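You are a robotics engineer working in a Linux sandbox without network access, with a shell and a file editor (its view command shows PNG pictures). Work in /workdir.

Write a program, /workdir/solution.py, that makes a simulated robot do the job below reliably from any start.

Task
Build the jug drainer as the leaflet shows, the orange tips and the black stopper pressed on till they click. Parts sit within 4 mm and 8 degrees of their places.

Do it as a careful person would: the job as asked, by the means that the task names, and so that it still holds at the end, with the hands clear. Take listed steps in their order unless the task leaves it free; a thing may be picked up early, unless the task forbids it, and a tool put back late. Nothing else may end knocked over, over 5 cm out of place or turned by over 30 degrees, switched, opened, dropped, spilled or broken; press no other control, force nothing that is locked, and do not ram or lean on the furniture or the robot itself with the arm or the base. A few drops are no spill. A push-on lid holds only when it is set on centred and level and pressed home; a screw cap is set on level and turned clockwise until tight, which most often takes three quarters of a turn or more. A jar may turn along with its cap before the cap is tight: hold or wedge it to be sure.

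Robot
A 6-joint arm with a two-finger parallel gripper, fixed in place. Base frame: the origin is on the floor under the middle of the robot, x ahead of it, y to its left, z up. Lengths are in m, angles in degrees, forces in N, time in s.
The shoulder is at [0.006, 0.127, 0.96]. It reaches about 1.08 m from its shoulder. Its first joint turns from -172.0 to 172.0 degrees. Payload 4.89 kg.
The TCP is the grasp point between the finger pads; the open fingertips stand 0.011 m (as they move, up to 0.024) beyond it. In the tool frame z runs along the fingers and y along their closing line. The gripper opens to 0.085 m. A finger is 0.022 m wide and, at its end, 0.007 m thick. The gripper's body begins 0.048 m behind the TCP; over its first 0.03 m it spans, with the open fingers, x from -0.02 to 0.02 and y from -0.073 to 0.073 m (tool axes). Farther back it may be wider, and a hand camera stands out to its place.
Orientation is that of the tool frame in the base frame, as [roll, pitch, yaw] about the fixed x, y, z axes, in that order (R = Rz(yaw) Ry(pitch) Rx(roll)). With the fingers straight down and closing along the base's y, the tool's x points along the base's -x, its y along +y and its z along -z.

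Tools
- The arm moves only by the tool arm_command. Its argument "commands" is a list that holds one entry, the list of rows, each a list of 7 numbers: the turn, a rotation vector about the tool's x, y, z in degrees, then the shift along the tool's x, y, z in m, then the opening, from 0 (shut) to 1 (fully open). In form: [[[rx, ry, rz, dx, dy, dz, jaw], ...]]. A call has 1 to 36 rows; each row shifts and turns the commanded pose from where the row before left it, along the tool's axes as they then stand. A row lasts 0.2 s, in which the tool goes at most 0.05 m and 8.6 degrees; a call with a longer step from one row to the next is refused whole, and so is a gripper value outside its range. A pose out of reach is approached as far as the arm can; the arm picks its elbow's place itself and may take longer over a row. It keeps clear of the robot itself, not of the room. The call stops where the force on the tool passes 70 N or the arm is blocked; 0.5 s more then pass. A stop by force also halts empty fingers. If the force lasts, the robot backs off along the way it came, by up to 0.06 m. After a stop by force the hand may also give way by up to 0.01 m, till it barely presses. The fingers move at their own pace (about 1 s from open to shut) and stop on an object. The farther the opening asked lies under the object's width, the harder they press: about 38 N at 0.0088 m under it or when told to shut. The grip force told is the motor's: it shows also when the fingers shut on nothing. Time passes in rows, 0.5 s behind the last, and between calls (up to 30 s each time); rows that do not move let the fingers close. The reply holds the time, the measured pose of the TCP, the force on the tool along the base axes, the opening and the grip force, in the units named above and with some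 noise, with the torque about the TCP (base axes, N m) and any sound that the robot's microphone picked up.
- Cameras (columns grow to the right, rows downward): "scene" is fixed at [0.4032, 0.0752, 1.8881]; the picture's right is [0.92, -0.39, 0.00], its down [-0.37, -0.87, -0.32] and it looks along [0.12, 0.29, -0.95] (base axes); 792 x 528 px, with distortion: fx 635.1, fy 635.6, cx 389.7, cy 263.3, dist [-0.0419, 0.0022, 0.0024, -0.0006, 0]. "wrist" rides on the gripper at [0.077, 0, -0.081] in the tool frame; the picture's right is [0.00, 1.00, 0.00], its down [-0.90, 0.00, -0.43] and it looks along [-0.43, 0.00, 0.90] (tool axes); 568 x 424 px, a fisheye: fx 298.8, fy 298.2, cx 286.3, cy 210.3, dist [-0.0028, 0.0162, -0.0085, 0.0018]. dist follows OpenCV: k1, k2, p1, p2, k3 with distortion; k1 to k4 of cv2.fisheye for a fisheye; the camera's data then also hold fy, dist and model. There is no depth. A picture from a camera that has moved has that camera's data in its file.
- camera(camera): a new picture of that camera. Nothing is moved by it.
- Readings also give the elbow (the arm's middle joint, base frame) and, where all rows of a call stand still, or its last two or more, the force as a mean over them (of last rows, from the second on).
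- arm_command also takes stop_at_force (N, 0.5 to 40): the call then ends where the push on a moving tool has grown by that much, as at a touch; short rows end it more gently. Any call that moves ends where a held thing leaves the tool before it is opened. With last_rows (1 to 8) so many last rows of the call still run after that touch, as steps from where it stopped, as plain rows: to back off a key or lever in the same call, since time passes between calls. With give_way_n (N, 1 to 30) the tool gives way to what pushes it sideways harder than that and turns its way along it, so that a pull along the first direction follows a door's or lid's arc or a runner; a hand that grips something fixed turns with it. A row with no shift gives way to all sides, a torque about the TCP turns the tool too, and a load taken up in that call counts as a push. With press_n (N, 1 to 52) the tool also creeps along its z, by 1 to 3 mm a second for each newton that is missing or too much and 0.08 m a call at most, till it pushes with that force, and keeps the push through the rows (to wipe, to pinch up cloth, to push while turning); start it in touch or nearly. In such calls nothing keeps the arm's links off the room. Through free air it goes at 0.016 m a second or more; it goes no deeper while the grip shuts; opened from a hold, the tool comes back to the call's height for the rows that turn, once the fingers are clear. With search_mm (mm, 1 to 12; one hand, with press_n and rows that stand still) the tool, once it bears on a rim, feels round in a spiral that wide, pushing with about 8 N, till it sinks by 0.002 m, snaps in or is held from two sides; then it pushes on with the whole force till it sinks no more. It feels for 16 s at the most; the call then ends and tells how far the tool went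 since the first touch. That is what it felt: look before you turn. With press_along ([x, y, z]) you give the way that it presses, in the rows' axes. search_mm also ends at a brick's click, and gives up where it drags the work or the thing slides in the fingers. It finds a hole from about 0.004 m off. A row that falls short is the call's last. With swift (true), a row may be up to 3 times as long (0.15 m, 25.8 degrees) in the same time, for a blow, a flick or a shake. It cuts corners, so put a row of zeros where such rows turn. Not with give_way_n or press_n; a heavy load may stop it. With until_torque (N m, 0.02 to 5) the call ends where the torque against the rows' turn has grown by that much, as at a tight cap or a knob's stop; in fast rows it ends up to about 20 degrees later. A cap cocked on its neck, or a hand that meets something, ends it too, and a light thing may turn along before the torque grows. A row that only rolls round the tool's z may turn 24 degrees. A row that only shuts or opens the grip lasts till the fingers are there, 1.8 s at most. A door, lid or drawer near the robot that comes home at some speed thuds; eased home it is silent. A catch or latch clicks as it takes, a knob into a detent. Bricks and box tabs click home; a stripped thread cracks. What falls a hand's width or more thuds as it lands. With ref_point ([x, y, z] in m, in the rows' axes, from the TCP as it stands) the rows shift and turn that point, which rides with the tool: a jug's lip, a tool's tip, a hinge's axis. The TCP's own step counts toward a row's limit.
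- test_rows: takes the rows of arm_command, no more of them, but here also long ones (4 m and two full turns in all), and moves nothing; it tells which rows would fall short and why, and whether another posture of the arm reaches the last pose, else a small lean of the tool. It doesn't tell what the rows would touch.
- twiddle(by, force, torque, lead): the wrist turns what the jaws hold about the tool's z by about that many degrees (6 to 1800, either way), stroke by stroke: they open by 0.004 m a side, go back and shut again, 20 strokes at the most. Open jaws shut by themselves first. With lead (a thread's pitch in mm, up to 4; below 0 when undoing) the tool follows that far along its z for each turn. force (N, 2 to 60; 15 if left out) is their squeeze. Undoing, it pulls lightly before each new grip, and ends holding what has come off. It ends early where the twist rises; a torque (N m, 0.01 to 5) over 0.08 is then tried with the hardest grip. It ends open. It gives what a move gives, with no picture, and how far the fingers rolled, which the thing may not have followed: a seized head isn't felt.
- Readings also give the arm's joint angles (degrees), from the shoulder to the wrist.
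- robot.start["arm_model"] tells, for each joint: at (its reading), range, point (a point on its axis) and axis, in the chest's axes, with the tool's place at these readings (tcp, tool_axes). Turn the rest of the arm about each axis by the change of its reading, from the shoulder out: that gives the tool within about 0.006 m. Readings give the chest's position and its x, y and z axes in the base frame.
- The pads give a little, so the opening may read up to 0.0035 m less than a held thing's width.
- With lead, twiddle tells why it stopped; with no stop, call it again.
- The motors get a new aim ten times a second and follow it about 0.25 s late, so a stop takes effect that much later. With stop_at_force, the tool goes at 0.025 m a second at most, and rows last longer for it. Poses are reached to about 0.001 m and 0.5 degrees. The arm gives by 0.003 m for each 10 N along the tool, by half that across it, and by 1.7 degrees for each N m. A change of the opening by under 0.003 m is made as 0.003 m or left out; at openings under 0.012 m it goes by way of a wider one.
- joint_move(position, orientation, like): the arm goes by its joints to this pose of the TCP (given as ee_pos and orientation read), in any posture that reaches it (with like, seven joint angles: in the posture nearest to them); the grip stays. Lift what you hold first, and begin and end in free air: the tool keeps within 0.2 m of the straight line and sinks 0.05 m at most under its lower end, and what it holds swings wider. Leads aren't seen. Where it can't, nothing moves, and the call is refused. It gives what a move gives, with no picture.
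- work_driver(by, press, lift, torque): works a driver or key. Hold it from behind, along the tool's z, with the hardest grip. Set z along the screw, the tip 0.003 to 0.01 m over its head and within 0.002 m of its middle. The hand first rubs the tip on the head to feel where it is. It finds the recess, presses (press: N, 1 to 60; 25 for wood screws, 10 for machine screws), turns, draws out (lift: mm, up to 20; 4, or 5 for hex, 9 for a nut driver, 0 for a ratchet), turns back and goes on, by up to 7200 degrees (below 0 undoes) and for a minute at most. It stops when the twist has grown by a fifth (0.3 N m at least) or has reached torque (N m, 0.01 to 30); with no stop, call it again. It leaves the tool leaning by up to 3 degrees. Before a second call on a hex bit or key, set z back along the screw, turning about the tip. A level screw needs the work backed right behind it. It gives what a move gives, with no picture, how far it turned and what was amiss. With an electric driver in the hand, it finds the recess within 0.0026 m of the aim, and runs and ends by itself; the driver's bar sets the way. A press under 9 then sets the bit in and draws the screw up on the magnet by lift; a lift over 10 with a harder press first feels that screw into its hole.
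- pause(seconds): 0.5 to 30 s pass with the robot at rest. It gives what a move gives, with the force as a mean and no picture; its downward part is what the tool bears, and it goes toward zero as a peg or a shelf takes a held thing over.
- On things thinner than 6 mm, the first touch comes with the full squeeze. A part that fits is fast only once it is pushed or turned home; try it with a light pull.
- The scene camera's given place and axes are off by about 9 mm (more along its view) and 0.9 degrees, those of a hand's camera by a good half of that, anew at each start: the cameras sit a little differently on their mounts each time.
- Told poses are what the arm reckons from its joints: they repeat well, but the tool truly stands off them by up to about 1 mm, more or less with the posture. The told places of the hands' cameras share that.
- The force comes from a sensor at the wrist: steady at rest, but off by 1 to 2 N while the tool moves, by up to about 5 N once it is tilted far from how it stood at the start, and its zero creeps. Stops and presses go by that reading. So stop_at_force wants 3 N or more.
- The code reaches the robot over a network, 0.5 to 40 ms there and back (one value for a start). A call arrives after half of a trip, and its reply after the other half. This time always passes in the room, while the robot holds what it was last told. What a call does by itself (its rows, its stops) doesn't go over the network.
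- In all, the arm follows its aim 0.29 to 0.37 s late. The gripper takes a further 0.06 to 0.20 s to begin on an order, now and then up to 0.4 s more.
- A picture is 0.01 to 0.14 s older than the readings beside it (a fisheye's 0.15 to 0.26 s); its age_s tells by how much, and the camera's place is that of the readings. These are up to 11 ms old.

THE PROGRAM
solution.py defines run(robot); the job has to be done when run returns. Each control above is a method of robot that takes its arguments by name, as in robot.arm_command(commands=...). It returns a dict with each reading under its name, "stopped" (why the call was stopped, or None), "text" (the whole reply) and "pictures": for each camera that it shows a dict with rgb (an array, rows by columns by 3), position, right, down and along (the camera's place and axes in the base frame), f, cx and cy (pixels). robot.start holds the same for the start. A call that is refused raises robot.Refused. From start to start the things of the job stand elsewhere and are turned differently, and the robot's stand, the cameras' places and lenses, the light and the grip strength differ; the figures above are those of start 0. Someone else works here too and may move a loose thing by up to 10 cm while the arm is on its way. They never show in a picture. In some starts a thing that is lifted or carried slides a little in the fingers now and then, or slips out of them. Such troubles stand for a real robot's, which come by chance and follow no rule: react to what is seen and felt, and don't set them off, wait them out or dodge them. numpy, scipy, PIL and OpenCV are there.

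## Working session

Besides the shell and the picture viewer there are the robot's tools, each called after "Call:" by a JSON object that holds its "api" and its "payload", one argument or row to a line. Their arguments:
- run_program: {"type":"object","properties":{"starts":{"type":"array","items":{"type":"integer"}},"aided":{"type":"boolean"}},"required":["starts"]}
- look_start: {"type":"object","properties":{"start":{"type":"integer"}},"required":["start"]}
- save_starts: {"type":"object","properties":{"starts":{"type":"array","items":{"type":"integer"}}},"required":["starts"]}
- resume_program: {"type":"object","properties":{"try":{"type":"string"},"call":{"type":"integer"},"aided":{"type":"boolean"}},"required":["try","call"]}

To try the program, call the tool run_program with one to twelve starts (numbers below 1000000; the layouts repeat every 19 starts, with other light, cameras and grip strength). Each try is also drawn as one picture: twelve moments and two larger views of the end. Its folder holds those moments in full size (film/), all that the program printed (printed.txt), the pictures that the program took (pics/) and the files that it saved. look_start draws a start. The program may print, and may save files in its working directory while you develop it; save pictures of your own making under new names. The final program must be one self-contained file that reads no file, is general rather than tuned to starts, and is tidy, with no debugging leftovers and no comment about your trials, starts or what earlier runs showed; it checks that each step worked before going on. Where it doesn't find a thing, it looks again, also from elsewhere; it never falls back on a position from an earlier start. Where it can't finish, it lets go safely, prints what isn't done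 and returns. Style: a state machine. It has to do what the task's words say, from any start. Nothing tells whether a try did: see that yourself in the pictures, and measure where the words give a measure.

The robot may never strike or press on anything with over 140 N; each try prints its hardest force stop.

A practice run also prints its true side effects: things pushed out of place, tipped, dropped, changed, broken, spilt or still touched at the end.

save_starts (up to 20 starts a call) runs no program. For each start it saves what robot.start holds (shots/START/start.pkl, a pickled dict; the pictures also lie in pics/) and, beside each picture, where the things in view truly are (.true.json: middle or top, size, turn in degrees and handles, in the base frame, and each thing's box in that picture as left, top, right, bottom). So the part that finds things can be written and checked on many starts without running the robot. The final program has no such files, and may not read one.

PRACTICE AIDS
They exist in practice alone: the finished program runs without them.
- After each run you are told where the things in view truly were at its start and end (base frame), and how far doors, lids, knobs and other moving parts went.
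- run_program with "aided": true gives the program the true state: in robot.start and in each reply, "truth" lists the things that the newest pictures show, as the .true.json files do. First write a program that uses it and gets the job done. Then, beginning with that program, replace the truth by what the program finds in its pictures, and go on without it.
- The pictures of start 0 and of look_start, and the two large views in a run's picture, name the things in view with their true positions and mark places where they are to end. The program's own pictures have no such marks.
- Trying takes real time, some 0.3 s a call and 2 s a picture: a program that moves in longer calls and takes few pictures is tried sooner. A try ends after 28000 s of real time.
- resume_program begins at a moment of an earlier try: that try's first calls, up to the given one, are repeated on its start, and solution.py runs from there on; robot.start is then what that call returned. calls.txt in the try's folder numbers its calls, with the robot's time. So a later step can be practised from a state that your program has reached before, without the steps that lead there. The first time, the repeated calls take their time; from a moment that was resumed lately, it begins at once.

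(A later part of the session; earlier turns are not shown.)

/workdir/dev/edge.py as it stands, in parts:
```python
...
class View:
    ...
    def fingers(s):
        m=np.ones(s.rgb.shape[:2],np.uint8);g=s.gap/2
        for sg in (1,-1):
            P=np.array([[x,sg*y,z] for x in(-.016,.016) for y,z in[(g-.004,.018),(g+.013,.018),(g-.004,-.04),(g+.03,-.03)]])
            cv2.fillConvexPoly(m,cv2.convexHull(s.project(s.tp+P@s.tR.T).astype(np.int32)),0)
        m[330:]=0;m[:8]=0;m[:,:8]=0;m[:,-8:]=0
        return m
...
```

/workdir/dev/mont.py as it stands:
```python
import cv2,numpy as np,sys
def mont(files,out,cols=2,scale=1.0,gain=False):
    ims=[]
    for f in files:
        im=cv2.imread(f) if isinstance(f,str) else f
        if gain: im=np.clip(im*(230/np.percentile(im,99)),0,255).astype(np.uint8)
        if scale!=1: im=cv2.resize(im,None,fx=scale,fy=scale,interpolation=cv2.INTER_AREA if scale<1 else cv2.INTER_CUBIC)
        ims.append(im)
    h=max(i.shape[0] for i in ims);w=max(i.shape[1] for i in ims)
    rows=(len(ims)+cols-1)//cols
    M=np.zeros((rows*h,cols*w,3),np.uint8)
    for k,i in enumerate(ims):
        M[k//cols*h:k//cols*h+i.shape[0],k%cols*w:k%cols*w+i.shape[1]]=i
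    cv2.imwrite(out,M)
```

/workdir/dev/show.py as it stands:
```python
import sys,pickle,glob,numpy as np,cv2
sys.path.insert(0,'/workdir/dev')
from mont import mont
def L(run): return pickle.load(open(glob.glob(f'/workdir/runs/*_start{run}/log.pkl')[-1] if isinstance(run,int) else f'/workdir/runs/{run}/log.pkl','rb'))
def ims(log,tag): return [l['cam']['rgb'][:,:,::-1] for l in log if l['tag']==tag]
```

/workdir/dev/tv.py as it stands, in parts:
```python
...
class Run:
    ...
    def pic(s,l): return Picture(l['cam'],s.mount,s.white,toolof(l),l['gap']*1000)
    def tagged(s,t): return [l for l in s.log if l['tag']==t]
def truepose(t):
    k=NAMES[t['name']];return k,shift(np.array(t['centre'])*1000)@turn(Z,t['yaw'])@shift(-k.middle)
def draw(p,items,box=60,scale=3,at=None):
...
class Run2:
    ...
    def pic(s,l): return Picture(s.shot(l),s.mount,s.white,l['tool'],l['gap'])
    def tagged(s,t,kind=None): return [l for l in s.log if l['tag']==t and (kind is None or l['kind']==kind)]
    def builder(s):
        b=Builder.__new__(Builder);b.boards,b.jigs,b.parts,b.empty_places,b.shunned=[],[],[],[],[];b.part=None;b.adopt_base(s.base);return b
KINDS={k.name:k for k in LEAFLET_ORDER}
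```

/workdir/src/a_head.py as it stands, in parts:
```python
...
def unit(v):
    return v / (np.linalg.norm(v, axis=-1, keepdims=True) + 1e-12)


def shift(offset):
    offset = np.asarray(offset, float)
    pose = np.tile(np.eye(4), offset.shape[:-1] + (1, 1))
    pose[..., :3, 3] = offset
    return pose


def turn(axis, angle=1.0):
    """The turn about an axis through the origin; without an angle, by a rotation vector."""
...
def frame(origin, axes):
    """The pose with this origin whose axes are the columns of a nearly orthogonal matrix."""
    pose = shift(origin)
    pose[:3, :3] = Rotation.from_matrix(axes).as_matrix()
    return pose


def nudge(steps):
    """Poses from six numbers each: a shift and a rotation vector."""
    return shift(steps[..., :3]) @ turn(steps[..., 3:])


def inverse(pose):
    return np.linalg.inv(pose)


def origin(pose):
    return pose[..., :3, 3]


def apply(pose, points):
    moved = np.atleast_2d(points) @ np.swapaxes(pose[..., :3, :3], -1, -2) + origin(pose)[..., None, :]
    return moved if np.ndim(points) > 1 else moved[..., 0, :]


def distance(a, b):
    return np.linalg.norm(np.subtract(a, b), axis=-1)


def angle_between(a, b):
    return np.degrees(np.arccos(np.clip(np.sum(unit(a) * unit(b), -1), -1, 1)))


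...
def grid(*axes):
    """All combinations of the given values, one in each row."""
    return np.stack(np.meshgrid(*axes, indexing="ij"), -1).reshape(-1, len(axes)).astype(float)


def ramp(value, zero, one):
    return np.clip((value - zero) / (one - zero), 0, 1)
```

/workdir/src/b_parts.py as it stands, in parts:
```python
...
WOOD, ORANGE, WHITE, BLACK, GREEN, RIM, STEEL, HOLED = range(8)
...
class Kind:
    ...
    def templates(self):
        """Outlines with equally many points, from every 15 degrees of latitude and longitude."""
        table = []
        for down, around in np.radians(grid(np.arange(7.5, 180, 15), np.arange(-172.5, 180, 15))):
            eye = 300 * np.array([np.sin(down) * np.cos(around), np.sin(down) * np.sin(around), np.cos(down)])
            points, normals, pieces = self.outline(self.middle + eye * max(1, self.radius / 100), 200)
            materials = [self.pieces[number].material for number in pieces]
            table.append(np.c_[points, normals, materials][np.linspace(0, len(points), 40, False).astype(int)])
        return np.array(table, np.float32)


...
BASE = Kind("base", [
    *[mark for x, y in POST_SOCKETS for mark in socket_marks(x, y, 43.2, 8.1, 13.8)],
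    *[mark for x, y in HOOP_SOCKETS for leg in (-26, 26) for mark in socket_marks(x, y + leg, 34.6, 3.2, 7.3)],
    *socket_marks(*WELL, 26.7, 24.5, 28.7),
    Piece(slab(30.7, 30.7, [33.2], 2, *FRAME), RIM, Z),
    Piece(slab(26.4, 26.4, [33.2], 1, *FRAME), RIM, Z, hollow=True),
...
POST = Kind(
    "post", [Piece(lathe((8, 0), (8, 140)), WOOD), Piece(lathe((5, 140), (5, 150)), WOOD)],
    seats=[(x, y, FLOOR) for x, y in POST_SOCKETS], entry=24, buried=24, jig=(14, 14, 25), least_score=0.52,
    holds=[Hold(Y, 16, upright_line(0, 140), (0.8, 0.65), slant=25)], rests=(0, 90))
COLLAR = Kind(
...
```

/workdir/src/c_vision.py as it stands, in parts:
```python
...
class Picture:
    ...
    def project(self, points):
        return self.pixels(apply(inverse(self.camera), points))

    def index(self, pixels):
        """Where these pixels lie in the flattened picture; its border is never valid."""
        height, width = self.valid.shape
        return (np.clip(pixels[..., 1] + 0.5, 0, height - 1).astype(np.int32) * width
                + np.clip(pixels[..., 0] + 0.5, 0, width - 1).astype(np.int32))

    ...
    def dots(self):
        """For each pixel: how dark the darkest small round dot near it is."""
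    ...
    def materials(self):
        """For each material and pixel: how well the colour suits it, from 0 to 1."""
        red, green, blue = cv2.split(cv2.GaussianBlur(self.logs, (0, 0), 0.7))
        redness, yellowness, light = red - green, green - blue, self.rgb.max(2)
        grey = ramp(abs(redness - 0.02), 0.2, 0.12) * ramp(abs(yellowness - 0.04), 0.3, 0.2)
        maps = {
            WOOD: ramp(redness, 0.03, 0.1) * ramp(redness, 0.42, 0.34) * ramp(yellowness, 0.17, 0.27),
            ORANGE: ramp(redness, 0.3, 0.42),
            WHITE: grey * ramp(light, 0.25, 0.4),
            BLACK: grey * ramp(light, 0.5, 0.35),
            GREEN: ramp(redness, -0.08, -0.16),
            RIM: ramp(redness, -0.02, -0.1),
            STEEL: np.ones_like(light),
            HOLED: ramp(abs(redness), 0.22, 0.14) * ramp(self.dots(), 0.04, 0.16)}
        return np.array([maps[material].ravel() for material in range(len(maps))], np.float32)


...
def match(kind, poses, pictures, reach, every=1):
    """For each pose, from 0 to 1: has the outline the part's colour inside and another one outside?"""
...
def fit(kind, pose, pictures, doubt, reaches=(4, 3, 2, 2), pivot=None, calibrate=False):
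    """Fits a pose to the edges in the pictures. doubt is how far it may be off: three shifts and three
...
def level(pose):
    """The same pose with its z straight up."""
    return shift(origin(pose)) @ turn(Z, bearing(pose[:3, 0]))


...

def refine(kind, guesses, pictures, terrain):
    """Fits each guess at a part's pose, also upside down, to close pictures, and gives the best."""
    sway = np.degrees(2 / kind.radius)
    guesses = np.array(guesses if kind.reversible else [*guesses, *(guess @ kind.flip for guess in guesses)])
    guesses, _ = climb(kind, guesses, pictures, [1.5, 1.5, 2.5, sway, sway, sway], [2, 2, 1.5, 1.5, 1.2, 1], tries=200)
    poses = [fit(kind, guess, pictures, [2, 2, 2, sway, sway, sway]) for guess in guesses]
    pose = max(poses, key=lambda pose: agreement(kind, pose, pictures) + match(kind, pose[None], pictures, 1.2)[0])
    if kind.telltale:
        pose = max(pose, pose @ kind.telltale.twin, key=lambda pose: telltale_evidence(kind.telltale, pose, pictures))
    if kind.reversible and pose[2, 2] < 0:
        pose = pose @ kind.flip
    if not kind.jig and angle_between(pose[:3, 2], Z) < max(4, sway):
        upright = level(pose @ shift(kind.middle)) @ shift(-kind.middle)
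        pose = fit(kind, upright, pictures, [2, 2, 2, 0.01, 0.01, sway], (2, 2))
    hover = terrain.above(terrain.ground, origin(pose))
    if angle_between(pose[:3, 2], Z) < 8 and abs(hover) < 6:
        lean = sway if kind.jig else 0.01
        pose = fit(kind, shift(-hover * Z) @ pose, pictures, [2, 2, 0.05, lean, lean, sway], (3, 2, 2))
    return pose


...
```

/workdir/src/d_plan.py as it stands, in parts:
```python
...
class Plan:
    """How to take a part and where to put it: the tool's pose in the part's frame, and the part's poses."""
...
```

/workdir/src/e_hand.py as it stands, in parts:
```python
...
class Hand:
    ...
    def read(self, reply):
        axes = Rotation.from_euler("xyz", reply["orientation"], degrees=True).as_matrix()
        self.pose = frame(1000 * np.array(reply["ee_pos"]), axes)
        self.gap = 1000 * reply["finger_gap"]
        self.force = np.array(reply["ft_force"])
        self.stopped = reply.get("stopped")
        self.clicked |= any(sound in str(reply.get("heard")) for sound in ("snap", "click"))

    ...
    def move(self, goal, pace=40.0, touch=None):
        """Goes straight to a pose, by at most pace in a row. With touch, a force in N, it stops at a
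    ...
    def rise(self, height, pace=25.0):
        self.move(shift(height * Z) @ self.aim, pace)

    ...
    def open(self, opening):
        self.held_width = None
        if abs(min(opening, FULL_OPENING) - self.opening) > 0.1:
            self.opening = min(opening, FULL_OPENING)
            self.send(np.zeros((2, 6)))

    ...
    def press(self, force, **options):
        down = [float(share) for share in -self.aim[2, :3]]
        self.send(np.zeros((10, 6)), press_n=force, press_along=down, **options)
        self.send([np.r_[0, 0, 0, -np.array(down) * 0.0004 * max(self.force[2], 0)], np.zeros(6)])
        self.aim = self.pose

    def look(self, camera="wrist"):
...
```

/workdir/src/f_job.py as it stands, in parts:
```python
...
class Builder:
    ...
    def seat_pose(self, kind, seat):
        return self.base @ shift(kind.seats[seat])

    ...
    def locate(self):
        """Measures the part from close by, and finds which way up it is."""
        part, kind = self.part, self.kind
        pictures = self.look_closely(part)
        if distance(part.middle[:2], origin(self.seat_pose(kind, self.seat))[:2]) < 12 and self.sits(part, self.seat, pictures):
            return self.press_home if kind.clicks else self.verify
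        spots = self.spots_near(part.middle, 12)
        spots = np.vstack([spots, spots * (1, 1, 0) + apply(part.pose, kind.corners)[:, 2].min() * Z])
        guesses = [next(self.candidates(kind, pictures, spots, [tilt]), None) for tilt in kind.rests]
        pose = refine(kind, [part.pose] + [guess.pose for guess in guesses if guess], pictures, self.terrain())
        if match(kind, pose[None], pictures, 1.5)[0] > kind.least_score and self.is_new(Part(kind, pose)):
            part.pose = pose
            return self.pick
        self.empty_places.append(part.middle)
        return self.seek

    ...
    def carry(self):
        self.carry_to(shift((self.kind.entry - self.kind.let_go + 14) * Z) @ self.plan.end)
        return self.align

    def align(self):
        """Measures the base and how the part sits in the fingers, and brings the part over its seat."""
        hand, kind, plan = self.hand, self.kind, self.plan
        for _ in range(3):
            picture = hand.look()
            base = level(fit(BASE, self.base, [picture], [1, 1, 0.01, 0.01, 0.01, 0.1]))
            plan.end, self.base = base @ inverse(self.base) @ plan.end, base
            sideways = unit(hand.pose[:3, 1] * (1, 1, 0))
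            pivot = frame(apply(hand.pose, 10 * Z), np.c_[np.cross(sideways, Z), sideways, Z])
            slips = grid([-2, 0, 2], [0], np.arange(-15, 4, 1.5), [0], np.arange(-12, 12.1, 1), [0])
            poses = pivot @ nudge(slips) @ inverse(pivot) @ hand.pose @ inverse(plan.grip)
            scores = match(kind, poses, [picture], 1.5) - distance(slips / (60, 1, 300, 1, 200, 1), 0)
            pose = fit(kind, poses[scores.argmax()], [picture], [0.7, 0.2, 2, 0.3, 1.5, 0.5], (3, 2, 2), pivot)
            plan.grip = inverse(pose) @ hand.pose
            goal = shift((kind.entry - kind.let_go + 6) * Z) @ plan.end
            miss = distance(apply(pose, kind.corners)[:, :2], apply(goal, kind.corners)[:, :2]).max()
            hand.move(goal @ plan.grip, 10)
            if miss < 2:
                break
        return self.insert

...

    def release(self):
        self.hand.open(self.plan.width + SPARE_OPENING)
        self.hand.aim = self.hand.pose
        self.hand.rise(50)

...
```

```bash
cd /workdir; grep -v lag runs/012_start3/o.txt | head -90; echo ======; grep -v lag runs/012_start5/o.txt | sed -n 20,120p
```

```text
FIND_BASE call 0 t=0  None
CALIBRATE call 7 t=8  None
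   mount [ 4.8 -1.6  1.7] [ 0.  -0.3 -0.3] base [372.7 435.3 710.1]
SURVEY call 15 t=25  None
     post [-443.2  122.4   76.5] tilt 1
     post [-360.1   99.3   93.2] tilt 7
     post [-276.5   82.8   84.9] tilt 1
     collar [-374.9   36.3   15.1] tilt 10
     collar [-458.7   55.8   16.2] tilt 10
     collar [-292.2   15.6   14.8] tilt 6
     orange tip [-392.6  -37.1   21.2] tilt 2
     orange tip [-309.5  -56.5   22.8] tilt 4
     orange tip [-476.3  -16.6   20.5] tilt 3
     hoop [287.3 -69.3  54.6] tilt 3
     hoop [227.3 -63.9  56.1] tilt 4
     hoop [348.9 -75.   55.3] tilt 1
     stopper [560.8  22.5   8.3] tilt 11
     drain disc [477.2 -84.8  15.5] tilt 18
     spoon holder [252.4  41.   40.9] tilt 3
     divider [340.7  31.6  47.3] tilt 3
   cpu 25
CHOOSE call 36 t=49  None
LOCATE call 36 t=49 post 0
   [-275.7   83.    84. ] tilt 0 ERR [-0.4 -0.4  0.1] true tilt 0 seat None
PICK call 40 t=83 post 0
   plan cost 0.4 final True w 16 lean 15->15 gap 15.6 [ -1.6   0.  117. ]
CARRY call 47 t=94 post 0
ALIGN call 50 t=101 post 0
   slip [ -6.9   0.  -12.6] [0.3 8.8 0.1] goal z 861.1
INSERT call 54 t=103 post 0
   > 55 {'stop_at_force': 5} {'stopped': "stopped in row 14: the force on the tool changed by as much as was asked; the commanded pose now lies on the row's line, as far along as the tool got"} [-0.5, -0.6, 0.4] z 870.4
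   > 56 {'press_n': 10, 'press_along': [0.10799935570602286, 0.008675493677847097, 0.9941131097498562], 'search_mm': 4} {'the tool went since the first touch': [0.0023, -0.0018, -0.0004]} [0.8, 1.8, 8.4] z 870.0
VERIFY call 59 t=128 post 0
   [118.   44.9  95. ] tilt 0 ERR [ -14.6 -106.    72.1] true tilt 104 seat None
CHOOSE call 65 t=135 post 0
LOCATE call 65 t=135 post 0
   [118.   44.9  95. ] tilt 0 ERR [ -14.6 -106.    72.1] true tilt 104 seat None
SEEK call 69 t=140 post 0
   [ 200.6 -103.9    8.7] tilt 93 ERR [ -45.4 -273.4  -14.2] true tilt 104 seat None
   cpu 4
CHOOSE call 76 t=148 post 0
LOCATE call 76 t=148 post 0
   [ 200.6 -103.9    8.7] tilt 93 ERR [ -45.4 -273.4  -14.2] true tilt 104 seat None
SEEK call 80 t=157 post 0
   [213.1  -8.3   5.9] tilt 90 ERR [  25.  -207.5  -17. ] true tilt 104 seat None
   cpu 3
CHOOSE call 87 t=166 post 0
LOCATE call 87 t=166 post 0
   [214.   -7.1   4.9] tilt 93 ERR [  26.5 -207.1  -18. ] true tilt 104 seat None
PICK call 91 t=174 post 0
SEEK call 91 t=174 post 0
   [212.2 -19.1   7.2] tilt 88 ERR [  17.5 -215.2  -15.7] true tilt 104 seat None
   cpu 3
CHOOSE call 98 t=183 post 0
LOCATE call 98 t=183 post 0
   [212.2 -19.1   7.2] tilt 88 ERR [  17.5 -215.2  -15.7] true tilt 104 seat None
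SEEK call 102 t=191 post 0
   [210.7 -34.8   7. ] tilt 88 ERR [   6.3 -226.4  -15.9] true tilt 104 seat None
   cpu 3
CHOOSE call 109 t=200 post 0
LOCATE call 109 t=200 post 0
   [211.8 -36.4   5. ] tilt 93 ERR [   6.2 -228.4  -17.9] true tilt 104 seat None
PICK call 113 t=208 post 0
SEEK call 113 t=208 post 0
   [210.5 -34.3   4.7] tilt 88 ERR [   6.5 -225.9  -18.3] true tilt 104 seat None
   cpu 3
CHOOSE call 120 t=218 post 0
LOCATE call 120 t=218 post 0
   [211.8 -36.5   4.9] tilt 93 ERR [   6.1 -228.4  -18. ] true tilt 104 seat None
PICK call 124 t=226 post 0
SEEK call 124 t=226 post 0
   [214.7  11.3   3.3] tilt 90 ERR [  38.8 -193.4  -19.6] true tilt 104 seat None
   cpu 3
CHOOSE call 131 t=235 post 0
LOCATE call 131 t=235 post 0
   [214.6  -3.2   5.2] tilt 87 ERR [  29.4 -204.5  -17.7] true tilt 104 seat None
PICK call 135 t=243 post 0
SEEK call 135 t=243 post 0
   [210.8 -34.7   6.3] tilt 88 ERR [   6.5 -226.4  -16.7] true tilt 104 seat None
   cpu 3
CHOOSE call 142 t=253 post 0
LOCATE call 142 t=253 post 0
   [211.5 -36.    5. ] tilt 93 ERR [   6.2 -227.9  -17.9] true tilt 104 seat None
PICK call 146 t=261 post 0
SEEK call 146 t=261 post 0
   [215.1  11.8   6.2] tilt 95 ERR [  39.3 -193.2  -16.8] true tilt 104 seat None
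   cpu 3
CHOOSE call 153 t=270 post 0
LOCATE call 153 t=270 post 0
   [215.1  11.8   6.2] tilt 95 ERR [  39.3 -193.2  -16.8] true tilt 104 seat None
======
     divider [368.   33.3  50.5] tilt 6
   cpu 24
CHOOSE call 36 t=51  None
LOCATE call 36 t=51 post 0
   [-265.8   51.4   84. ] tilt 0 ERR [-0.6  0.5  0.4] true tilt 0 seat None
PICK call 40 t=84 post 0
   plan cost 0.4 final True w 16 lean 15->15 gap 15.8 [ -1.6   0.  117.7]
CARRY call 47 t=96 post 0
ALIGN call 50 t=103 post 0
   slip [ -5.4  -0.7 -10.5] [-0.   4.1 -0.1] goal z 859.6
INSERT call 56 t=107 post 0
   > 57 {'stop_at_force': 5} {'stopped': "stopped in row 13: the force on the tool changed by as much as was asked; the commanded pose now lies on the row's line, as far along as the tool got"} [0.2, 0.1, 1.8] z 871.7
   > 58 {'press_n': 10, 'press_along': [0.19080899537654483, -0.0017132617680080675, 0.9816256883443445], 'search_mm': 4} {'stopped': 'stopped in row 10: it sank and bears again, or is held from two sides; the commanded pose is now the measured one', 'the tool went since the first touch': [0.0027, 0.0028, -0.0187]} [-1.3, -1.3, 0.3] z 852.9
VERIFY call 61 t=132 post 0
   [117.8  44.8  94. ] tilt 0 ERR [-0.1 -0.4 -0.6] true tilt 0 seat 0
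CHOOSE call 67 t=140 post 0
LOCATE call 67 t=140 post 1
   [-351.3   42.7   84. ] tilt 0 ERR [-0.9  0.3  0.4] true tilt 0 seat None
PICK call 71 t=147 post 1
   plan cost 0.4 final True w 16 lean 15->15 gap 15.5 [ -1.6  -0.  118.1]
CARRY call 78 t=159 post 1
ALIGN call 81 t=166 post 1
   slip [ -6.8  -0.4 -11.9] [ 0.2  6.7 -0.1] goal z 861.7
INSERT call 85 t=168 post 1
   > 86 {'stop_at_force': 5} {'stopped': "stopped in row 13: the force on the tool changed by as much as was asked; the commanded pose now lies on the row's line, as far along as the tool got"} [0.2, -0.2, 1.1] z 872.0
   > 87 {'press_n': 10, 'press_along': [0.14780941112961063, 0.006904577180942832, 0.9889917617429734], 'search_mm': 4} {'the tool went since the first touch': [0.0005, -0.0005, -0.0014]} [-1.1, 0.2, 8.3] z 870.4
VERIFY call 90 t=193 post 1
   [-0.6 44.8 95. ] tilt 0 ERR [-83.3  83.9   0.4] true tilt 0 seat None
CHOOSE call 96 t=201 post 1
LOCATE call 96 t=201 post 1
   [-0.6 44.8 95. ] tilt 0 ERR [-83.3  83.9   0.4] true tilt 0 seat None
SEEK call 100 t=206 post 1
   [-25.  110.4  27.3] tilt 80 ERR [-11.7 -23.7   4.7] true tilt 104 seat None
   cpu 4
CHOOSE call 107 t=214 post 1
LOCATE call 107 t=214 post 1
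   [-29.5 122.4  26.6] tilt 76 ERR [ -6.2 -12.1   4. ] true tilt 104 seat None
PICK call 111 t=222 post 1
   plan cost 2.5 final True w 16 lean 38->38 gap 15.5 [-10.3  -0.  125.3]
CARRY call 119 t=241 post 1
ALIGN call 122 t=254 post 1
   slip [-11.3  -0.6 -11.2] [-0.1  3.5  0.3] goal z 871.5
INSERT call 126 t=257 post 1
   > 127 {'stop_at_force': 5} {'stopped': "stopped in row 8: the force on the tool changed by as much as was asked; the commanded pose now lies on the row's line, as far along as the tool got"} [-1.3, -0.8, 1.9] z 892.0
   > 128 {'press_n': 10, 'press_along': [0.559192903470747, -0.0028938811759128256, 0.8290325217744452], 'search_mm': 4} {'stopped': 'stopped in row 10: it sank and bears again, or is held from two sides; the commanded pose is now the measured one', 'the tool went since the first touch': [0.0014, 0.0029, -0.0241]} [-1.4, -0.6, 3.4] z 867.9
VERIFY call 131 t=271 post 1
   [-0.  44.3 96.7] tilt 0 ERR [-0.2  0.2  2.1] true tilt 180 seat 1
CHOOSE call 137 t=280 post 1
LOCATE call 137 t=280 post 2
   [-437.    35.5   84. ] tilt 0 ERR [-0.1  0.3  0.4] true tilt 0 seat None
PICK call 141 t=286 post 2
   plan cost 0.4 final True w 16 lean 15->15 gap 15.5 [ -1.6   0.  117.6]
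CARRY call 148 t=299 post 2
ALIGN call 151 t=305 post 2
   slip [ -6.6  -0.2 -11.5] [-0.1  9.5  0. ] goal z 860.8
INSERT call 157 t=309 post 2
   > 158 {'stop_at_force': 5} {'stopped': "stopped in row 13: the force on the tool changed by as much as was asked; the commanded pose now lies on the row's line, as far along as the tool got"} [0.0, -0.2, 0.8] z 871.5
   > 159 {'press_n': 10, 'press_along': [0.09410831331851433, -0.005212726438598991, 0.9955483176859979], 'search_mm': 4} {'stopped': 'stopped in row 10: it sank and bears again, or is held from two sides; the commanded pose is now the measured one', 'the tool went since the first touch': [-0.0022, -0.0003, -0.0257]} [-0.5, -0.3, 2.1] z 845.7
VERIFY call 162 t=323 post 2
   [-118.4   44.3   95. ] tilt 0 ERR [-83.3  84.5   0.4] true tilt 180 seat None
CHOOSE call 168 t=331 post 2
LOCATE call 168 t=331 post 2
   [-118.4   44.3   95. ] tilt 0 ERR [-83.3  84.5   0.4] true tilt 180 seat None
SEEK call 172 t=336 post 2
   [-218.3  -67.4   12.6] tilt 88 ERR [-232.9   77.3  -82. ] true tilt 180 seat None
   cpu 4
CHOOSE call 179 t=344 post 2
LOCATE call 179 t=344 post 2
   [-218.3  -67.4   12.6] tilt 88 ERR [-232.9   77.3  -82. ] true tilt 180 seat None
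SEEK call 183 t=352 post 2
   [-281.8 -115.3    7.2] tilt 88 ERR [-311.6   88.9  -87.4] true tilt 180 seat None
   cpu 3
CHOOSE call 190 t=362 post 2
LOCATE call 190 t=362 post 2
   [-292.  -119.7   11.4] tilt 94 ERR [-321.9   93.   -83.2] true tilt 180 seat None
PICK call 194 t=370 post 2
   EXC Blocked err [117.6 626.3 742.3] raise Blocked
BACK_OFF call 201 t=385 post 2
CHOOSE call 202 t=387 post 2
LOCATE call 202 t=387 post 2
   [-293.1 -116.8   15.8] tilt 87 ERR [-320.7   95.9  -78.8] true tilt 180 seat None
PICK call 207 t=397 post 2
   EXC Blocked err [156.2 598.4 752.1] raise Blocked
BACK_OFF call 214 t=412 post 2
CHOOSE call 215 t=414 post 2
LOCATE call 215 t=414 post 2
   [-292.9 -113.7   11.7] tilt 83 ERR [-318.3   97.9  -82.9] true tilt 180 seat None
PICK call 220 t=423 post 2
   plan cost 12.0 final False w 16 lean 1->8 gap 84.8 [-21.1   0.   93.8]
CHOOSE call 222 t=429 post 2
LOCATE call 222 t=429 post 2
   [-292.9 -114.    10.3] tilt 95 ERR [-318.5   97.8  -84.3] true tilt 180 seat None
PICK call 226 t=436 post 2
SEEK call 226 t=436 post 2
   [-283.7 -109.8    4. ] tilt 90 ERR [-309.    94.1  -90.6] true tilt 180 seat None
CHOOSE call 233 t=446 post 2
LOCATE call 233 t=446 post 2
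   [-289.7 -114.9   13. ] tilt 88 ERR [-316.9   94.8  -81.6] true tilt 180 seat None
PICK call 237 t=454 post 2
   plan cost 12.1 final False w 16 lean 2->0 gap 84.8 [-22.8   0.   91. ]
CHOOSE call 239 t=459 post 2
```

View /workdir/runs/012_start3/film.png

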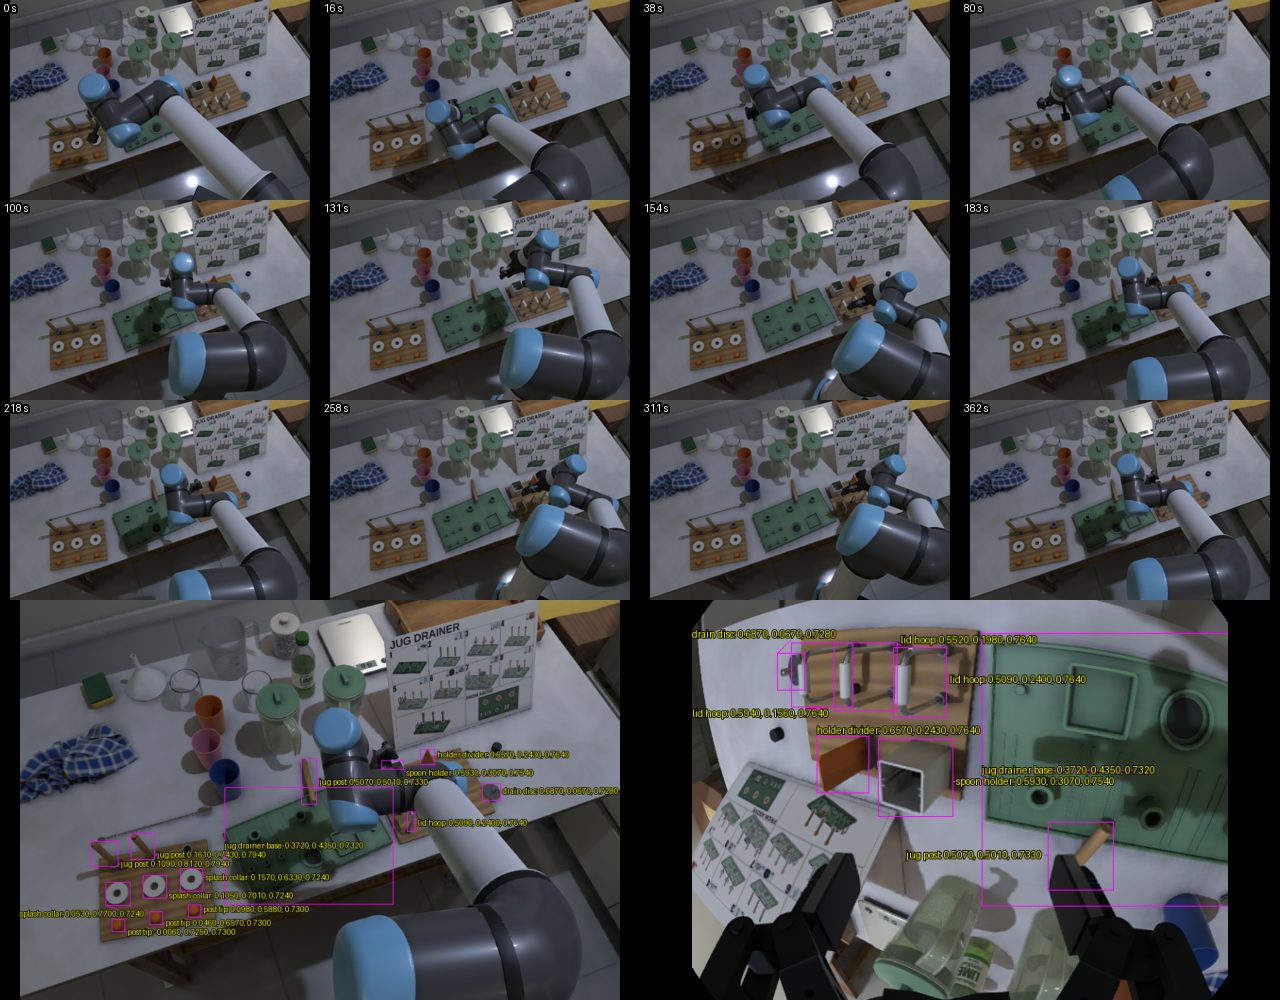

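```bash
cd /workdir; export OMP_NUM_THREADS=1 OPENBLAS_NUM_THREADS=1; cat > dev/t9.py <<'E'
exec(open('/workdir/dev/tv.py').read())
ims=[]
for name in ['012_start3','012_start5']:
    r=Run2(name)
    for l in r.tagged('align')[:2]:
        p=r.pic(l);k=KINDS[l['kind']];T=l['tool']@inverse(l['grip'])
        print(l['call'],origin(T),angle_between(T[:3,2],Z),[(t['centre'],t['tilt']) for t in l['truth'] if t['name']=='jug post'],apply(T,k.middle))
        ims.append(draw(p,[(k,T),(BASE,l['base'])],box=130,scale=2.4))
mont(ims,'view/a.png',2)
E
python dev/t9.py
```

```text
51 [492.94 395.59 766.9 ] 0.13904853053122107 [([0.109, 0.812, 0.794], 0), ([0.161, 0.743, 0.794], 0), ([0.493, 0.396, 0.842], 0)] [493.12 395.57 841.9 ]
53 [492.52 395.77 759.69] 0.23350363921415998 [([0.109, 0.812, 0.794], 0), ([0.161, 0.743, 0.794], 0), ([0.49, 0.394, 0.847], 9)] [492.63 395.49 834.69]
51 [539.6  439.77 769.02] 0.43490432472824275 [([0.143, 0.828, 0.794], 0), ([0.209, 0.772, 0.794], 0), ([0.539, 0.44, 0.844], 0)] [539.06 439.94 844.02]
53 [538.71 439.43 760.82] 0.12169906076864505 [([0.143, 0.828, 0.794], 0), ([0.209, 0.772, 0.794], 0), ([0.538, 0.438, 0.849], 6)] [538.83 439.54 835.82]
```

View /workdir/view/a.png

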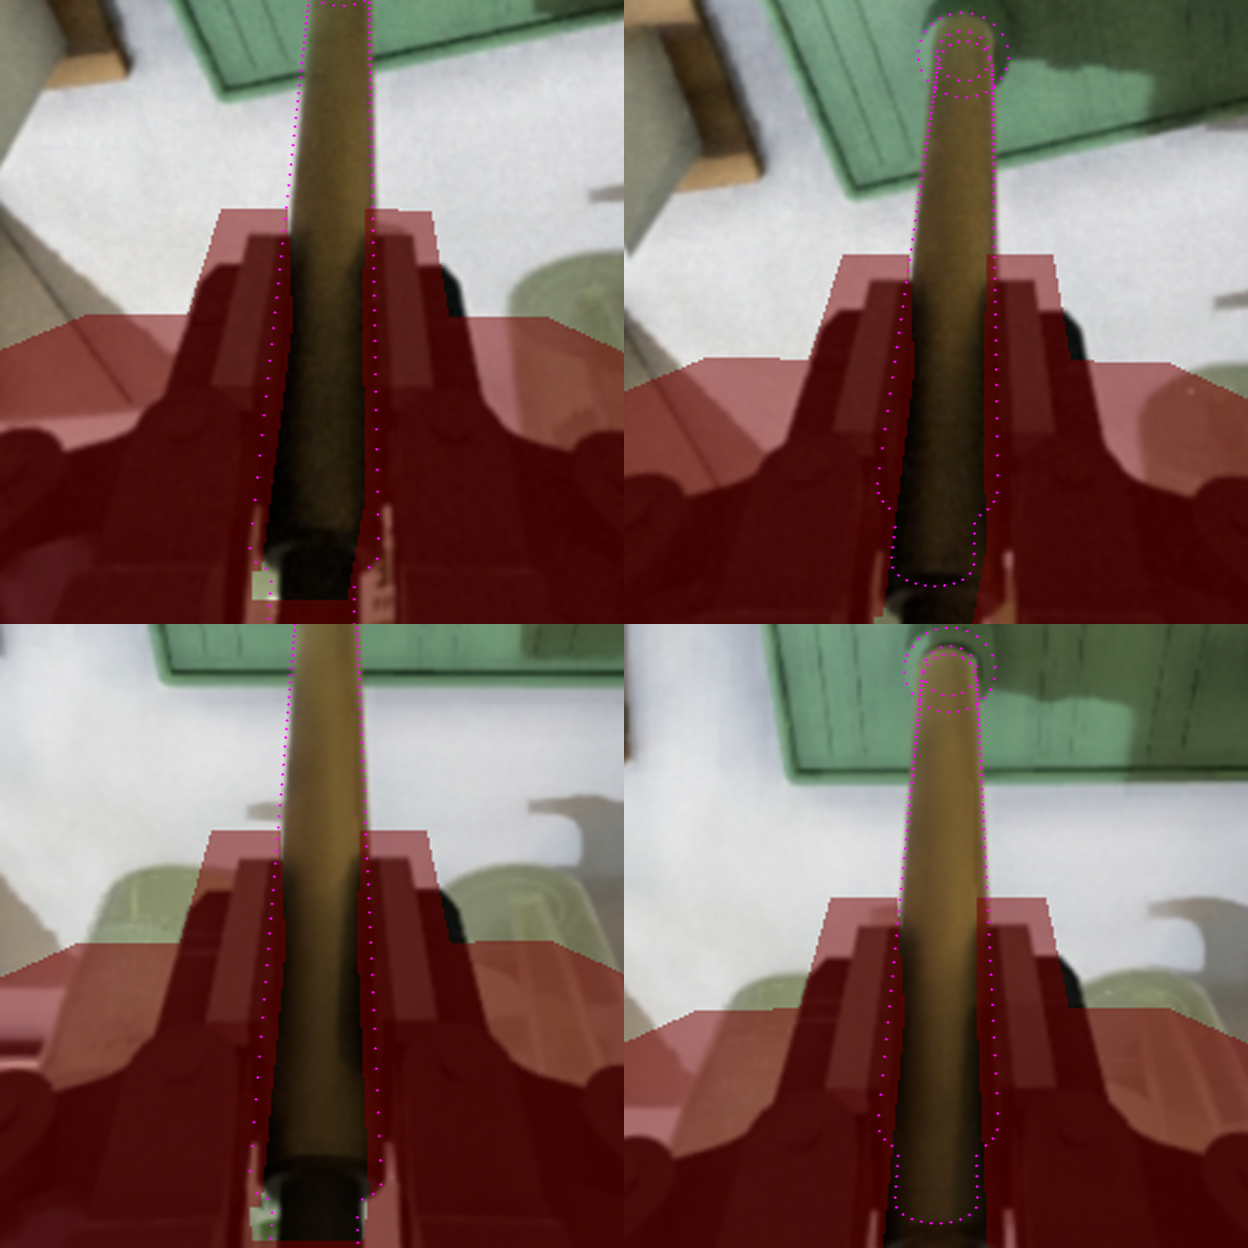

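```bash
cd /workdir; export OMP_NUM_THREADS=1 OPENBLAS_NUM_THREADS=1; python - <<'E'
p='src/b_parts.py';s=open(p).read()
s=s.replace('''        """Outlines with equally many points, from every 15 degrees of latitude and longitude."""''','''        """Outlines with equally many points, from every 15 degrees of latitude and longitude.
        Short edges get more than their share of the points, so that the ends of a long part count."""''')
s=s.replace('''max(1, self.radius / 100), 200)
            materials = [self.pieces[number].material for number in pieces]
            table.append(np.c_[points, normals, materials][np.linspace(0, len(points), 40, False).astype(int)])
''','''max(1, self.radius / 100), 240)
            materials = [self.pieces[number].material for number in pieces]
            shares = np.cumsum((np.maximum(normals @ normals.T, 0) ** 8).sum(1) ** -0.5)
            chosen = np.searchsorted(shares, (np.arange(40) + 0.5) / 40 * shares[-1])
            table.append(np.c_[points, normals, materials][chosen])
''')
open(p,'w').write(s)
E
cat dev/t6.py; cat dev/slides.py; python dev/slides.py | tail -40
```

```text
exec(open('/workdir/dev/tv.py').read())
for name in sys.argv[1:]:
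    r=Run2(name);ls=r.tagged('survey')[:10];ps=[r.pic(l) for l in ls];b=r.builder();b.boards=find_boards(b.kit,ps);t0=time.time()
    spots=b.terrain().spots(grid(np.arange(-660,720,3),np.arange(-200,170,3)));line=name[4:].ljust(8)+str([[int(distance(c[i],c[i+1])) for i in(0,1)] for c in b.boards])
    for k in LEAFLET_ORDER:
        f=search(k,ps,spots,[0]);tr=np.array([np.array(t['centre'])*1000 for l in r.log if l['tag'] in('survey','close','calibrate') for t in l['truth'] if NAMES.get(t['name']) is k])
        if len(tr)==0: tr=apply(f[0][1],k.middle)[None]
        d=np.array([distance(tr,apply(T,k.middle)).min() for s,T in f]);sc=np.array([s for s,T in f]);good=[]
        for (s,T),e in zip(f,d):
            if e<14 and all(distance(origin(T),origin(U))>30 for _,U in good): good.append((s,T))
        w=np.where(d>30)[0][:1]
        line+=' %s %s/%d%s'%(k.name[-4:],','.join('%d'%(100*s) for s,_ in good[:len(k.seats)]),100*sc[d>30].max(initial=0),'@%d,%d'%tuple(origin(inverse(b.kit)@f[w[0]][1])[:2]) if len(w) and (not good or sc[w[0]]>good[-1][0]-.12) else '')
    print(line,'%.0fs'%(time.time()-t0),flush=True)
from edge import *
import sys,glob
N=dict(post='jug post',collar='splash collar',tip='post tip',hoop='lid hoop',disc='drain disc',holder='spoon holder',divider='holder divider',stopper='drain stopper')
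NOM=dict(post=-30,collar=-17.5,tip=-15,hoop=-52,disc=-21,holder=-35,divider=-50,stopper=-19)
for d in sys.argv[1:]:
    L=pickle.load(open(d+'/log.pkl','rb'));s=d[-8:]+': ';n=0
    for i,l in enumerate(L):
        w=l['tag'].split()
        if len(w)>1 and w[1] in('hover','lost'):
            c=[t for t in l['truth'] if t['name']==N[w[0]]]
            if not c: s+=f' {w[0]}:?';continue
            t=min(c,key=lambda t:np.linalg.norm(t['centre']-l['p']));e=(t['centre']-l['p'])*1e3-NOM[w[0]]*Z
            if w[1]=='lost':
                if L[i-1]['tag']!=l['tag']: s+=f" LOST {w[0]} t={l['clock']} tcp{l['p'].round(2)}"
                else: s+=f" ->{t['centre']} tilt {t['tilt']};"
            elif np.abs(e).max()>2.4 or t['tilt']>1: s+=f" {w[0]}{e.round(0)} tilt {t['tilt']};"
    o=open(d+'/o.txt').read().split('\n');cur=''
    for x in o:
        if x[:1].isalpha(): cur=x
        if 'MOVED' in x or 'BLOCK' in x: s+=f' [{cur} {x.strip()}]'
    print(s)
```

```bash
cd /workdir; export OMP_NUM_THREADS=1 OPENBLAS_NUM_THREADS=1; (cd dev; python slides.py ../runs/00[789]_* ); python dev/t6.py 012_start3 012_start5 & python dev/t6.py 012_start6 012_start9; wait
```

```text
7_start6:  post[-1. -1. -7.] tilt 1;
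8_start1:  hoop[-1. -1. -6.] tilt 1; stopper:? LOST disc t=374.7 tcp[0.77 0.01 0.78] ->[0.775, 0.008, 0.728] tilt 13;
_start18:  [tip 166.3 MOVED [0.04 0.05 0.  ]]
8_start2:  LOST disc t=342.4 tcp[0.48 0.49 0.84] ->[0.467, 0.501, 0.743] tilt 132; holder[  2.   1. -12.] tilt 1;
8_start9: 
_start10:  LOST hoop t=249.4 tcp[0.56 0.26 0.9 ] ->[0.618, 0.245, 0.736] tilt 88;
_start11: 
_start12:  LOST post t=78.9 tcp[0.51 0.61 0.9 ] ->[0.601, 0.522, 0.805] tilt 0; collar[-320.  226. -172.] tilt 0; hoop[-3.  3.  2.] tilt 5; [collar 82.7 MOVED [-0.  0.  0.]] [collar 82.7 BLOCKED [0.   0.   0.01]]
_start13:  tip[-3. -3. 42.] tilt 11; LOST hoop t=283.4 tcp[0.39 0.46 0.9 ] ->[0.354, 0.503, 0.775] tilt 0;
_start14:  tip[-327.  248. -175.] tilt 0; disc[ 0. -1. -1.] tilt 14; holder[ 1. -1.  0.] tilt 2;
_start15:  holder[ 1. -0. -0.] tilt 2; [tip 214.8 MOVED [ 0.05 -0.03  0.  ]]
_start19:  LOST collar t=93.5 tcp[0.24 0.74 0.77] ->[0.217, 0.745, 0.724] tilt 0; hoop[-2.  1.  1.] tilt 3;
9_start3: 
9_start4: 
9_start5: 
9_start7: 
9_start8:  tip[ 82. -84. -25.] tilt 0;
start3  [[258, 195], [258, 198]] post 76,68,68/54 llar 96,96,95/59  tip 89,88,86/33 hoop 87,86,84/66 pper 99/59 disc 71/45 lder 79/54 ider 57/36 25s
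start6  [[258, 191], [258, 198]] post 72,69,69/57@-389,-94 llar 97,97,97/74  tip 88,88,87/34 hoop 86,85,84/64 pper 97/57 disc 89/43 lder 80/72@561,-196 ider 61/33 25s
start9  [[195, 258], [259, 195]] post 69,68,66/57@411,-86 llar 97,96,95/67  tip 86,85,85/30 hoop 80,79,79/67 pper 93/64 disc 44/42@-431,40 lder 80/55 ider 60/32 22s
start5  [[259, 195], [198, 259]] post 71,69,66/51 llar 97,97,97/74  tip 89,88,88/33 hoop 85,84,82/70 pper 97/57 disc 84/47 lder 79/73@562,-186 ider 61/31 23s
```

```bash
cd /workdir; export OMP_NUM_THREADS=1 OPENBLAS_NUM_THREADS=1; cat > dev/t9.py <<'E'
exec(open('/workdir/dev/tv.py').read())
ims=[]
for name in ['012_start9','012_start5','012_start3']:
    r=Run2(name)
    for l in r.tagged('survey')[8:10]:
        p=r.pic(l);t=[t for t in l['truth'] if t['name']=='drain disc'][0];k,T=truepose(t)
        im=draw(p,[(k,T)],box=45,scale=3.4);ims.append(im)
        m=p.project(apply(T,k.middle)).astype(int);D=p.materials[HOLED].reshape(p.valid.shape)[m[1]-45:m[1]+45,m[0]-45:m[0]+45]
        ims.append(cv2.resize(np.dstack([D*255]*3).astype(np.uint8),im.shape[:2]))
mont(ims,'view/a.png',4)
E
python dev/t9.py
```

```text
(no output)
```

View /workdir/view/a.png

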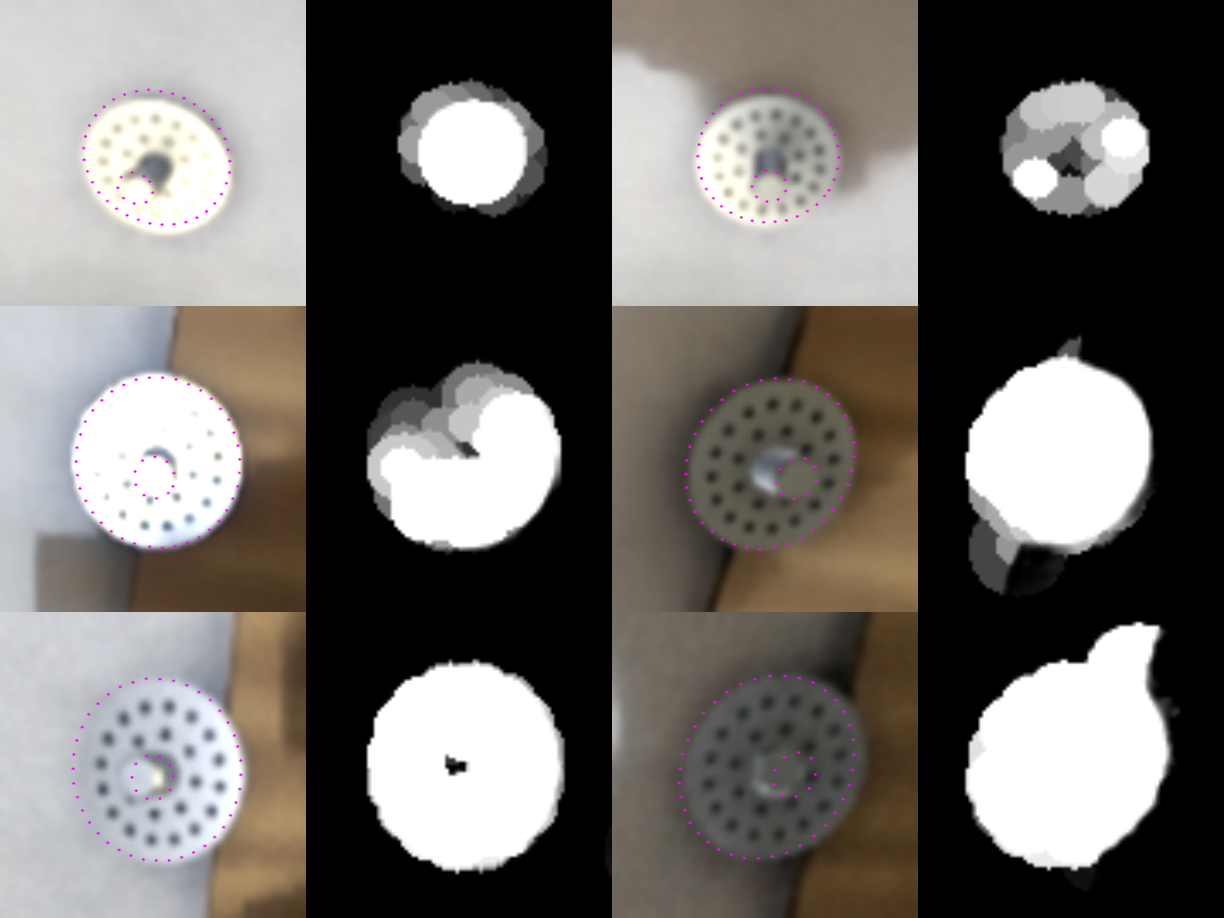

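```bash
cd /workdir; export OMP_NUM_THREADS=1 OPENBLAS_NUM_THREADS=1; python - <<'E'
p='src/c_vision.py';s=open(p).read()
s=s.replace("ramp(self.dots(), 0.04, 0.16)}","ramp(self.dots() * (1 + 2 * ramp(light, 0.9, 1.1)), 0.04, 0.16)}")
open(p,'w').write(s)
p='src/b_parts.py';s=open(p).read()
s=s.replace("(0.8, 0.65), slant=25)], rests=(0, 90))","(0.8, 0.65), slant=25)], rests=(0, 77, 90, 103))")
open(p,'w').write(s)
p='src/f_job.py';s=open(p).read()
a=s.index("    def align(self):");b=s.index("    def release(self):")
s=s[:a]+'''    def measure_grip(self, picture):
        """The part's pose in the fingers. It may have slid down, unless a touch has told its height, or swung."""
        hand = self.hand
        sideways = unit(hand.pose[:3, 1] * (1, 1, 0))
        pivot = frame(apply(hand.pose, 10 * Z), np.c_[np.cross(sideways, Z), sideways, Z])
        slides = [0] if self.insertions else np.arange(-18, 2, 1.5)
        slips = grid([-2, 0, 2], [0], slides, [0], np.arange(-15, 15.1, 0.5), [0])
        poses = pivot @ nudge(slips) @ inverse(pivot) @ hand.pose @ inverse(self.plan.grip)
        scores = match(self.kind, poses, [picture], 2.5) - (abs(slips) / (40, 1, 300, 1, 80, 1)).sum(1)
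        sway = np.degrees(0.25 / self.kind.radius)
        return fit(self.kind, poses[scores.argmax()], [picture], [0.15, 0.05, 0.3, sway / 3, sway, 0.1], (3, 2, 2), pivot)

    def align(self):
        """Measures the base and how the part sits in the fingers, and brings the part over its seat."""
        hand, kind, plan = self.hand, self.kind, self.plan
        for _ in range(3):
            picture = hand.look()
            base = level(fit(BASE, self.base, [picture], [1, 1, 0.01, 0.01, 0.01, 0.1]))
            plan.end, self.base = base @ inverse(self.base) @ plan.end, base
            pose = self.measure_grip(picture)
            plan.grip = inverse(pose) @ hand.pose
            goal = shift((kind.entry - kind.let_go + 9) * Z) @ plan.end
            miss = distance(apply(pose, kind.corners)[:, :2], apply(goal, kind.corners)[:, :2]).max()
            hand.move(goal @ plan.grip, 10)
            if miss < 2:
                break
        return self.insert

    def insert(self):
        """Lowers the part till it touches, feels for its seat if it is not in, and lets go once it is."""
        hand, kind, plan = self.hand, self.kind, self.plan
        goal = plan.end @ plan.grip
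        rim = origin(goal)[2] + kind.entry - kind.let_go
        hand.move(shift(-4 * Z) @ goal, 3 if kind.entry > 30 else 2, touch=5)
        touch = origin(hand.pose)[2]
        if kind.clicks:
            hand.press(26, search_mm=3)
        elif touch > origin(goal)[2] + 4:
            hand.press(10, search_mm=4)
        height = origin(hand.pose)[2]
        if hand.clicked or height < max(origin(goal)[2] + 4, min(touch, rim) - 6):
            self.part.pose = self.seat_pose(kind, self.seat)
            self.release()
            return self.press_home if kind.clicks and not hand.clicked else self.verify
        plan.grip = shift((touch - rim) * plan.end[2, :3]) @ plan.grip
        self.insertions += 1
        hand.rise(touch - height + 10, 10)
        if self.insertions < 3:
            return self.align
        plan.end, plan.final = plan.start, False
        return self.set_down

'''+s[b:]
s=s.replace("self.kind.let_go + 14) * Z)","self.kind.let_go + 20) * Z)")
s=s.replace('''        part.pose = pose
        return distance(''','''        if not kind.reversible and is_upside_down(kind, pose, pictures):
            pose = pose @ kind.flip
        part.pose = pose
        return distance(''')
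open(p,'w').write(s)
p='src/c_vision.py';s=open(p).read()
s=s.replace('''def refine(''','''def is_upside_down(kind, pose, pictures):
    upright, flipped = match(kind, np.array([pose, pose @ kind.flip]), pictures, 1.5)
    return flipped > upright + 0.04


def refine(''')
open(p,'w').write(s)
E
cat > dev/t9.py <<'E'
exec(open('/workdir/dev/tv.py').read())
ims=[]
for name in ['012_start3','012_start5','012_start6','012_start9']:
    r=Run2(name);ls=r.tagged('align');b=r.builder();b.hand=type('H',(),{})();b.insertions=0
    for i,l in enumerate(ls):
        if i and l['call']-ls[i-1]['call']<4: continue
        p=r.pic(l);k=b.kind=KINDS[l['kind']];b.hand.pose=l['tool'];T=l['tool']@inverse(l['grip'])
        out=[]
        for sl,ti in((0,0),(10,0),(0,4),(0,-4)):
            pv=l['tool']@shift(10*Z)
            b.plan=Plan(0,inverse(shift(sl*Z)@pv@turn(Y,ti)@inverse(pv)@T)@l['tool'],0,0,0,0);U=b.measure_grip(p)
            out.append('%s %.1f'%(origin(U)-origin(T),angle_between(U[:3,2],T[:3,2])))
        print(name,l['call'],*out,sep=' | ')
    ls=r.tagged('verify')
    for a,c in zip(ls[::2],ls[1::2]):
        ps=[r.pic(a),r.pic(c)];T=a['pose'];print('   verify',a['call'],match(POST,np.array([T,T@POST.flip]),ps,1.5),match(POST.exposed,T[None],ps,1.5),[(t['tilt']) for t in a['truth'] if t['name']=='jug post' and distance(np.array(t['centre'])*1000,apply(T,POST.middle))<5])
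E
python dev/t9.py & python dev/t6.py 012_start3 012_start9; wait
```

```text
012_start3 | 51 | [15.78 11.46 -8.88] 10.5 | [19.   13.76 -5.4 ] 13.9 | [15.78 11.46 -8.88] 10.5 | [15.78 11.46 -8.89] 10.5
   verify 63 [0.01 0.01] [0.01] []
012_start5 | 51 | [  5.62   5.92 -12.09] 4.4 | [0.31 0.72 2.47] 0.5 | [  5.62   5.93 -12.1 ] 4.4 | [  5.63   5.93 -12.08] 4.4
012_start5 | 82 | [12.24 20.92 -6.41] 12.9 | [10.25 17.64 -5.95] 12.0 | [10.37 17.81 -7.18] 11.0 | [12.23 20.9  -6.42] 12.9
012_start5 | 123 | [  4.88   0.14 -12.  ] 2.4 | [-2.64  0.29  5.42] 1.4 | [  4.88   0.14 -12.  ] 2.4 | [  8.12   0.06 -12.62] 4.0
012_start5 | 152 | [ 9.94 17.07 -8.79] 10.5 | [11.58 19.75 -5.71] 13.5 | [ 9.94 17.07 -8.79] 10.5 | [ 9.94 17.07 -8.79] 10.5
   verify 65 [0.43 0.36] [0.57] [0]
   verify 94 [0.02 0.03] [0.03] []
   verify 135 [0.58 0.48] [0.74] [180]
   verify 166 [0.03 0.02] [0.02] []
012_start6 | 51 | [  7.82   8.32 -13.12] 6.1 | [ 5.8   6.31 -4.73] 5.0 | [  7.83   8.33 -13.11] 6.1 | [  7.81   8.31 -13.12] 6.1
   verify 65 [0.02 0.01] [0.02] []
012_start9 | 51 | [  6.52   6.86 -11.79] 5.0 | [ 4.    4.46 -4.79] 3.5 | [  6.5    6.86 -11.8 ] 5.0 | [  6.52   6.87 -11.8 ] 5.0
   verify 63 [0.04 0.04] [0.05] []
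start3  [[258, 195], [258, 198]] post 76,68,68/54 llar 96,96,95/59  tip 89,88,86/33 hoop 87,86,84/66 pper 99/59 disc 70/45 lder 79/54 ider 57/36 23s
start9  [[195, 258], [259, 195]] post 69,68,66/57@411,-86 llar 97,96,95/67  tip 86,85,85/30 hoop 80,79,79/67 pper 93/64 disc 59/47@667,128 lder 80/55 ider 60/32 23s
```

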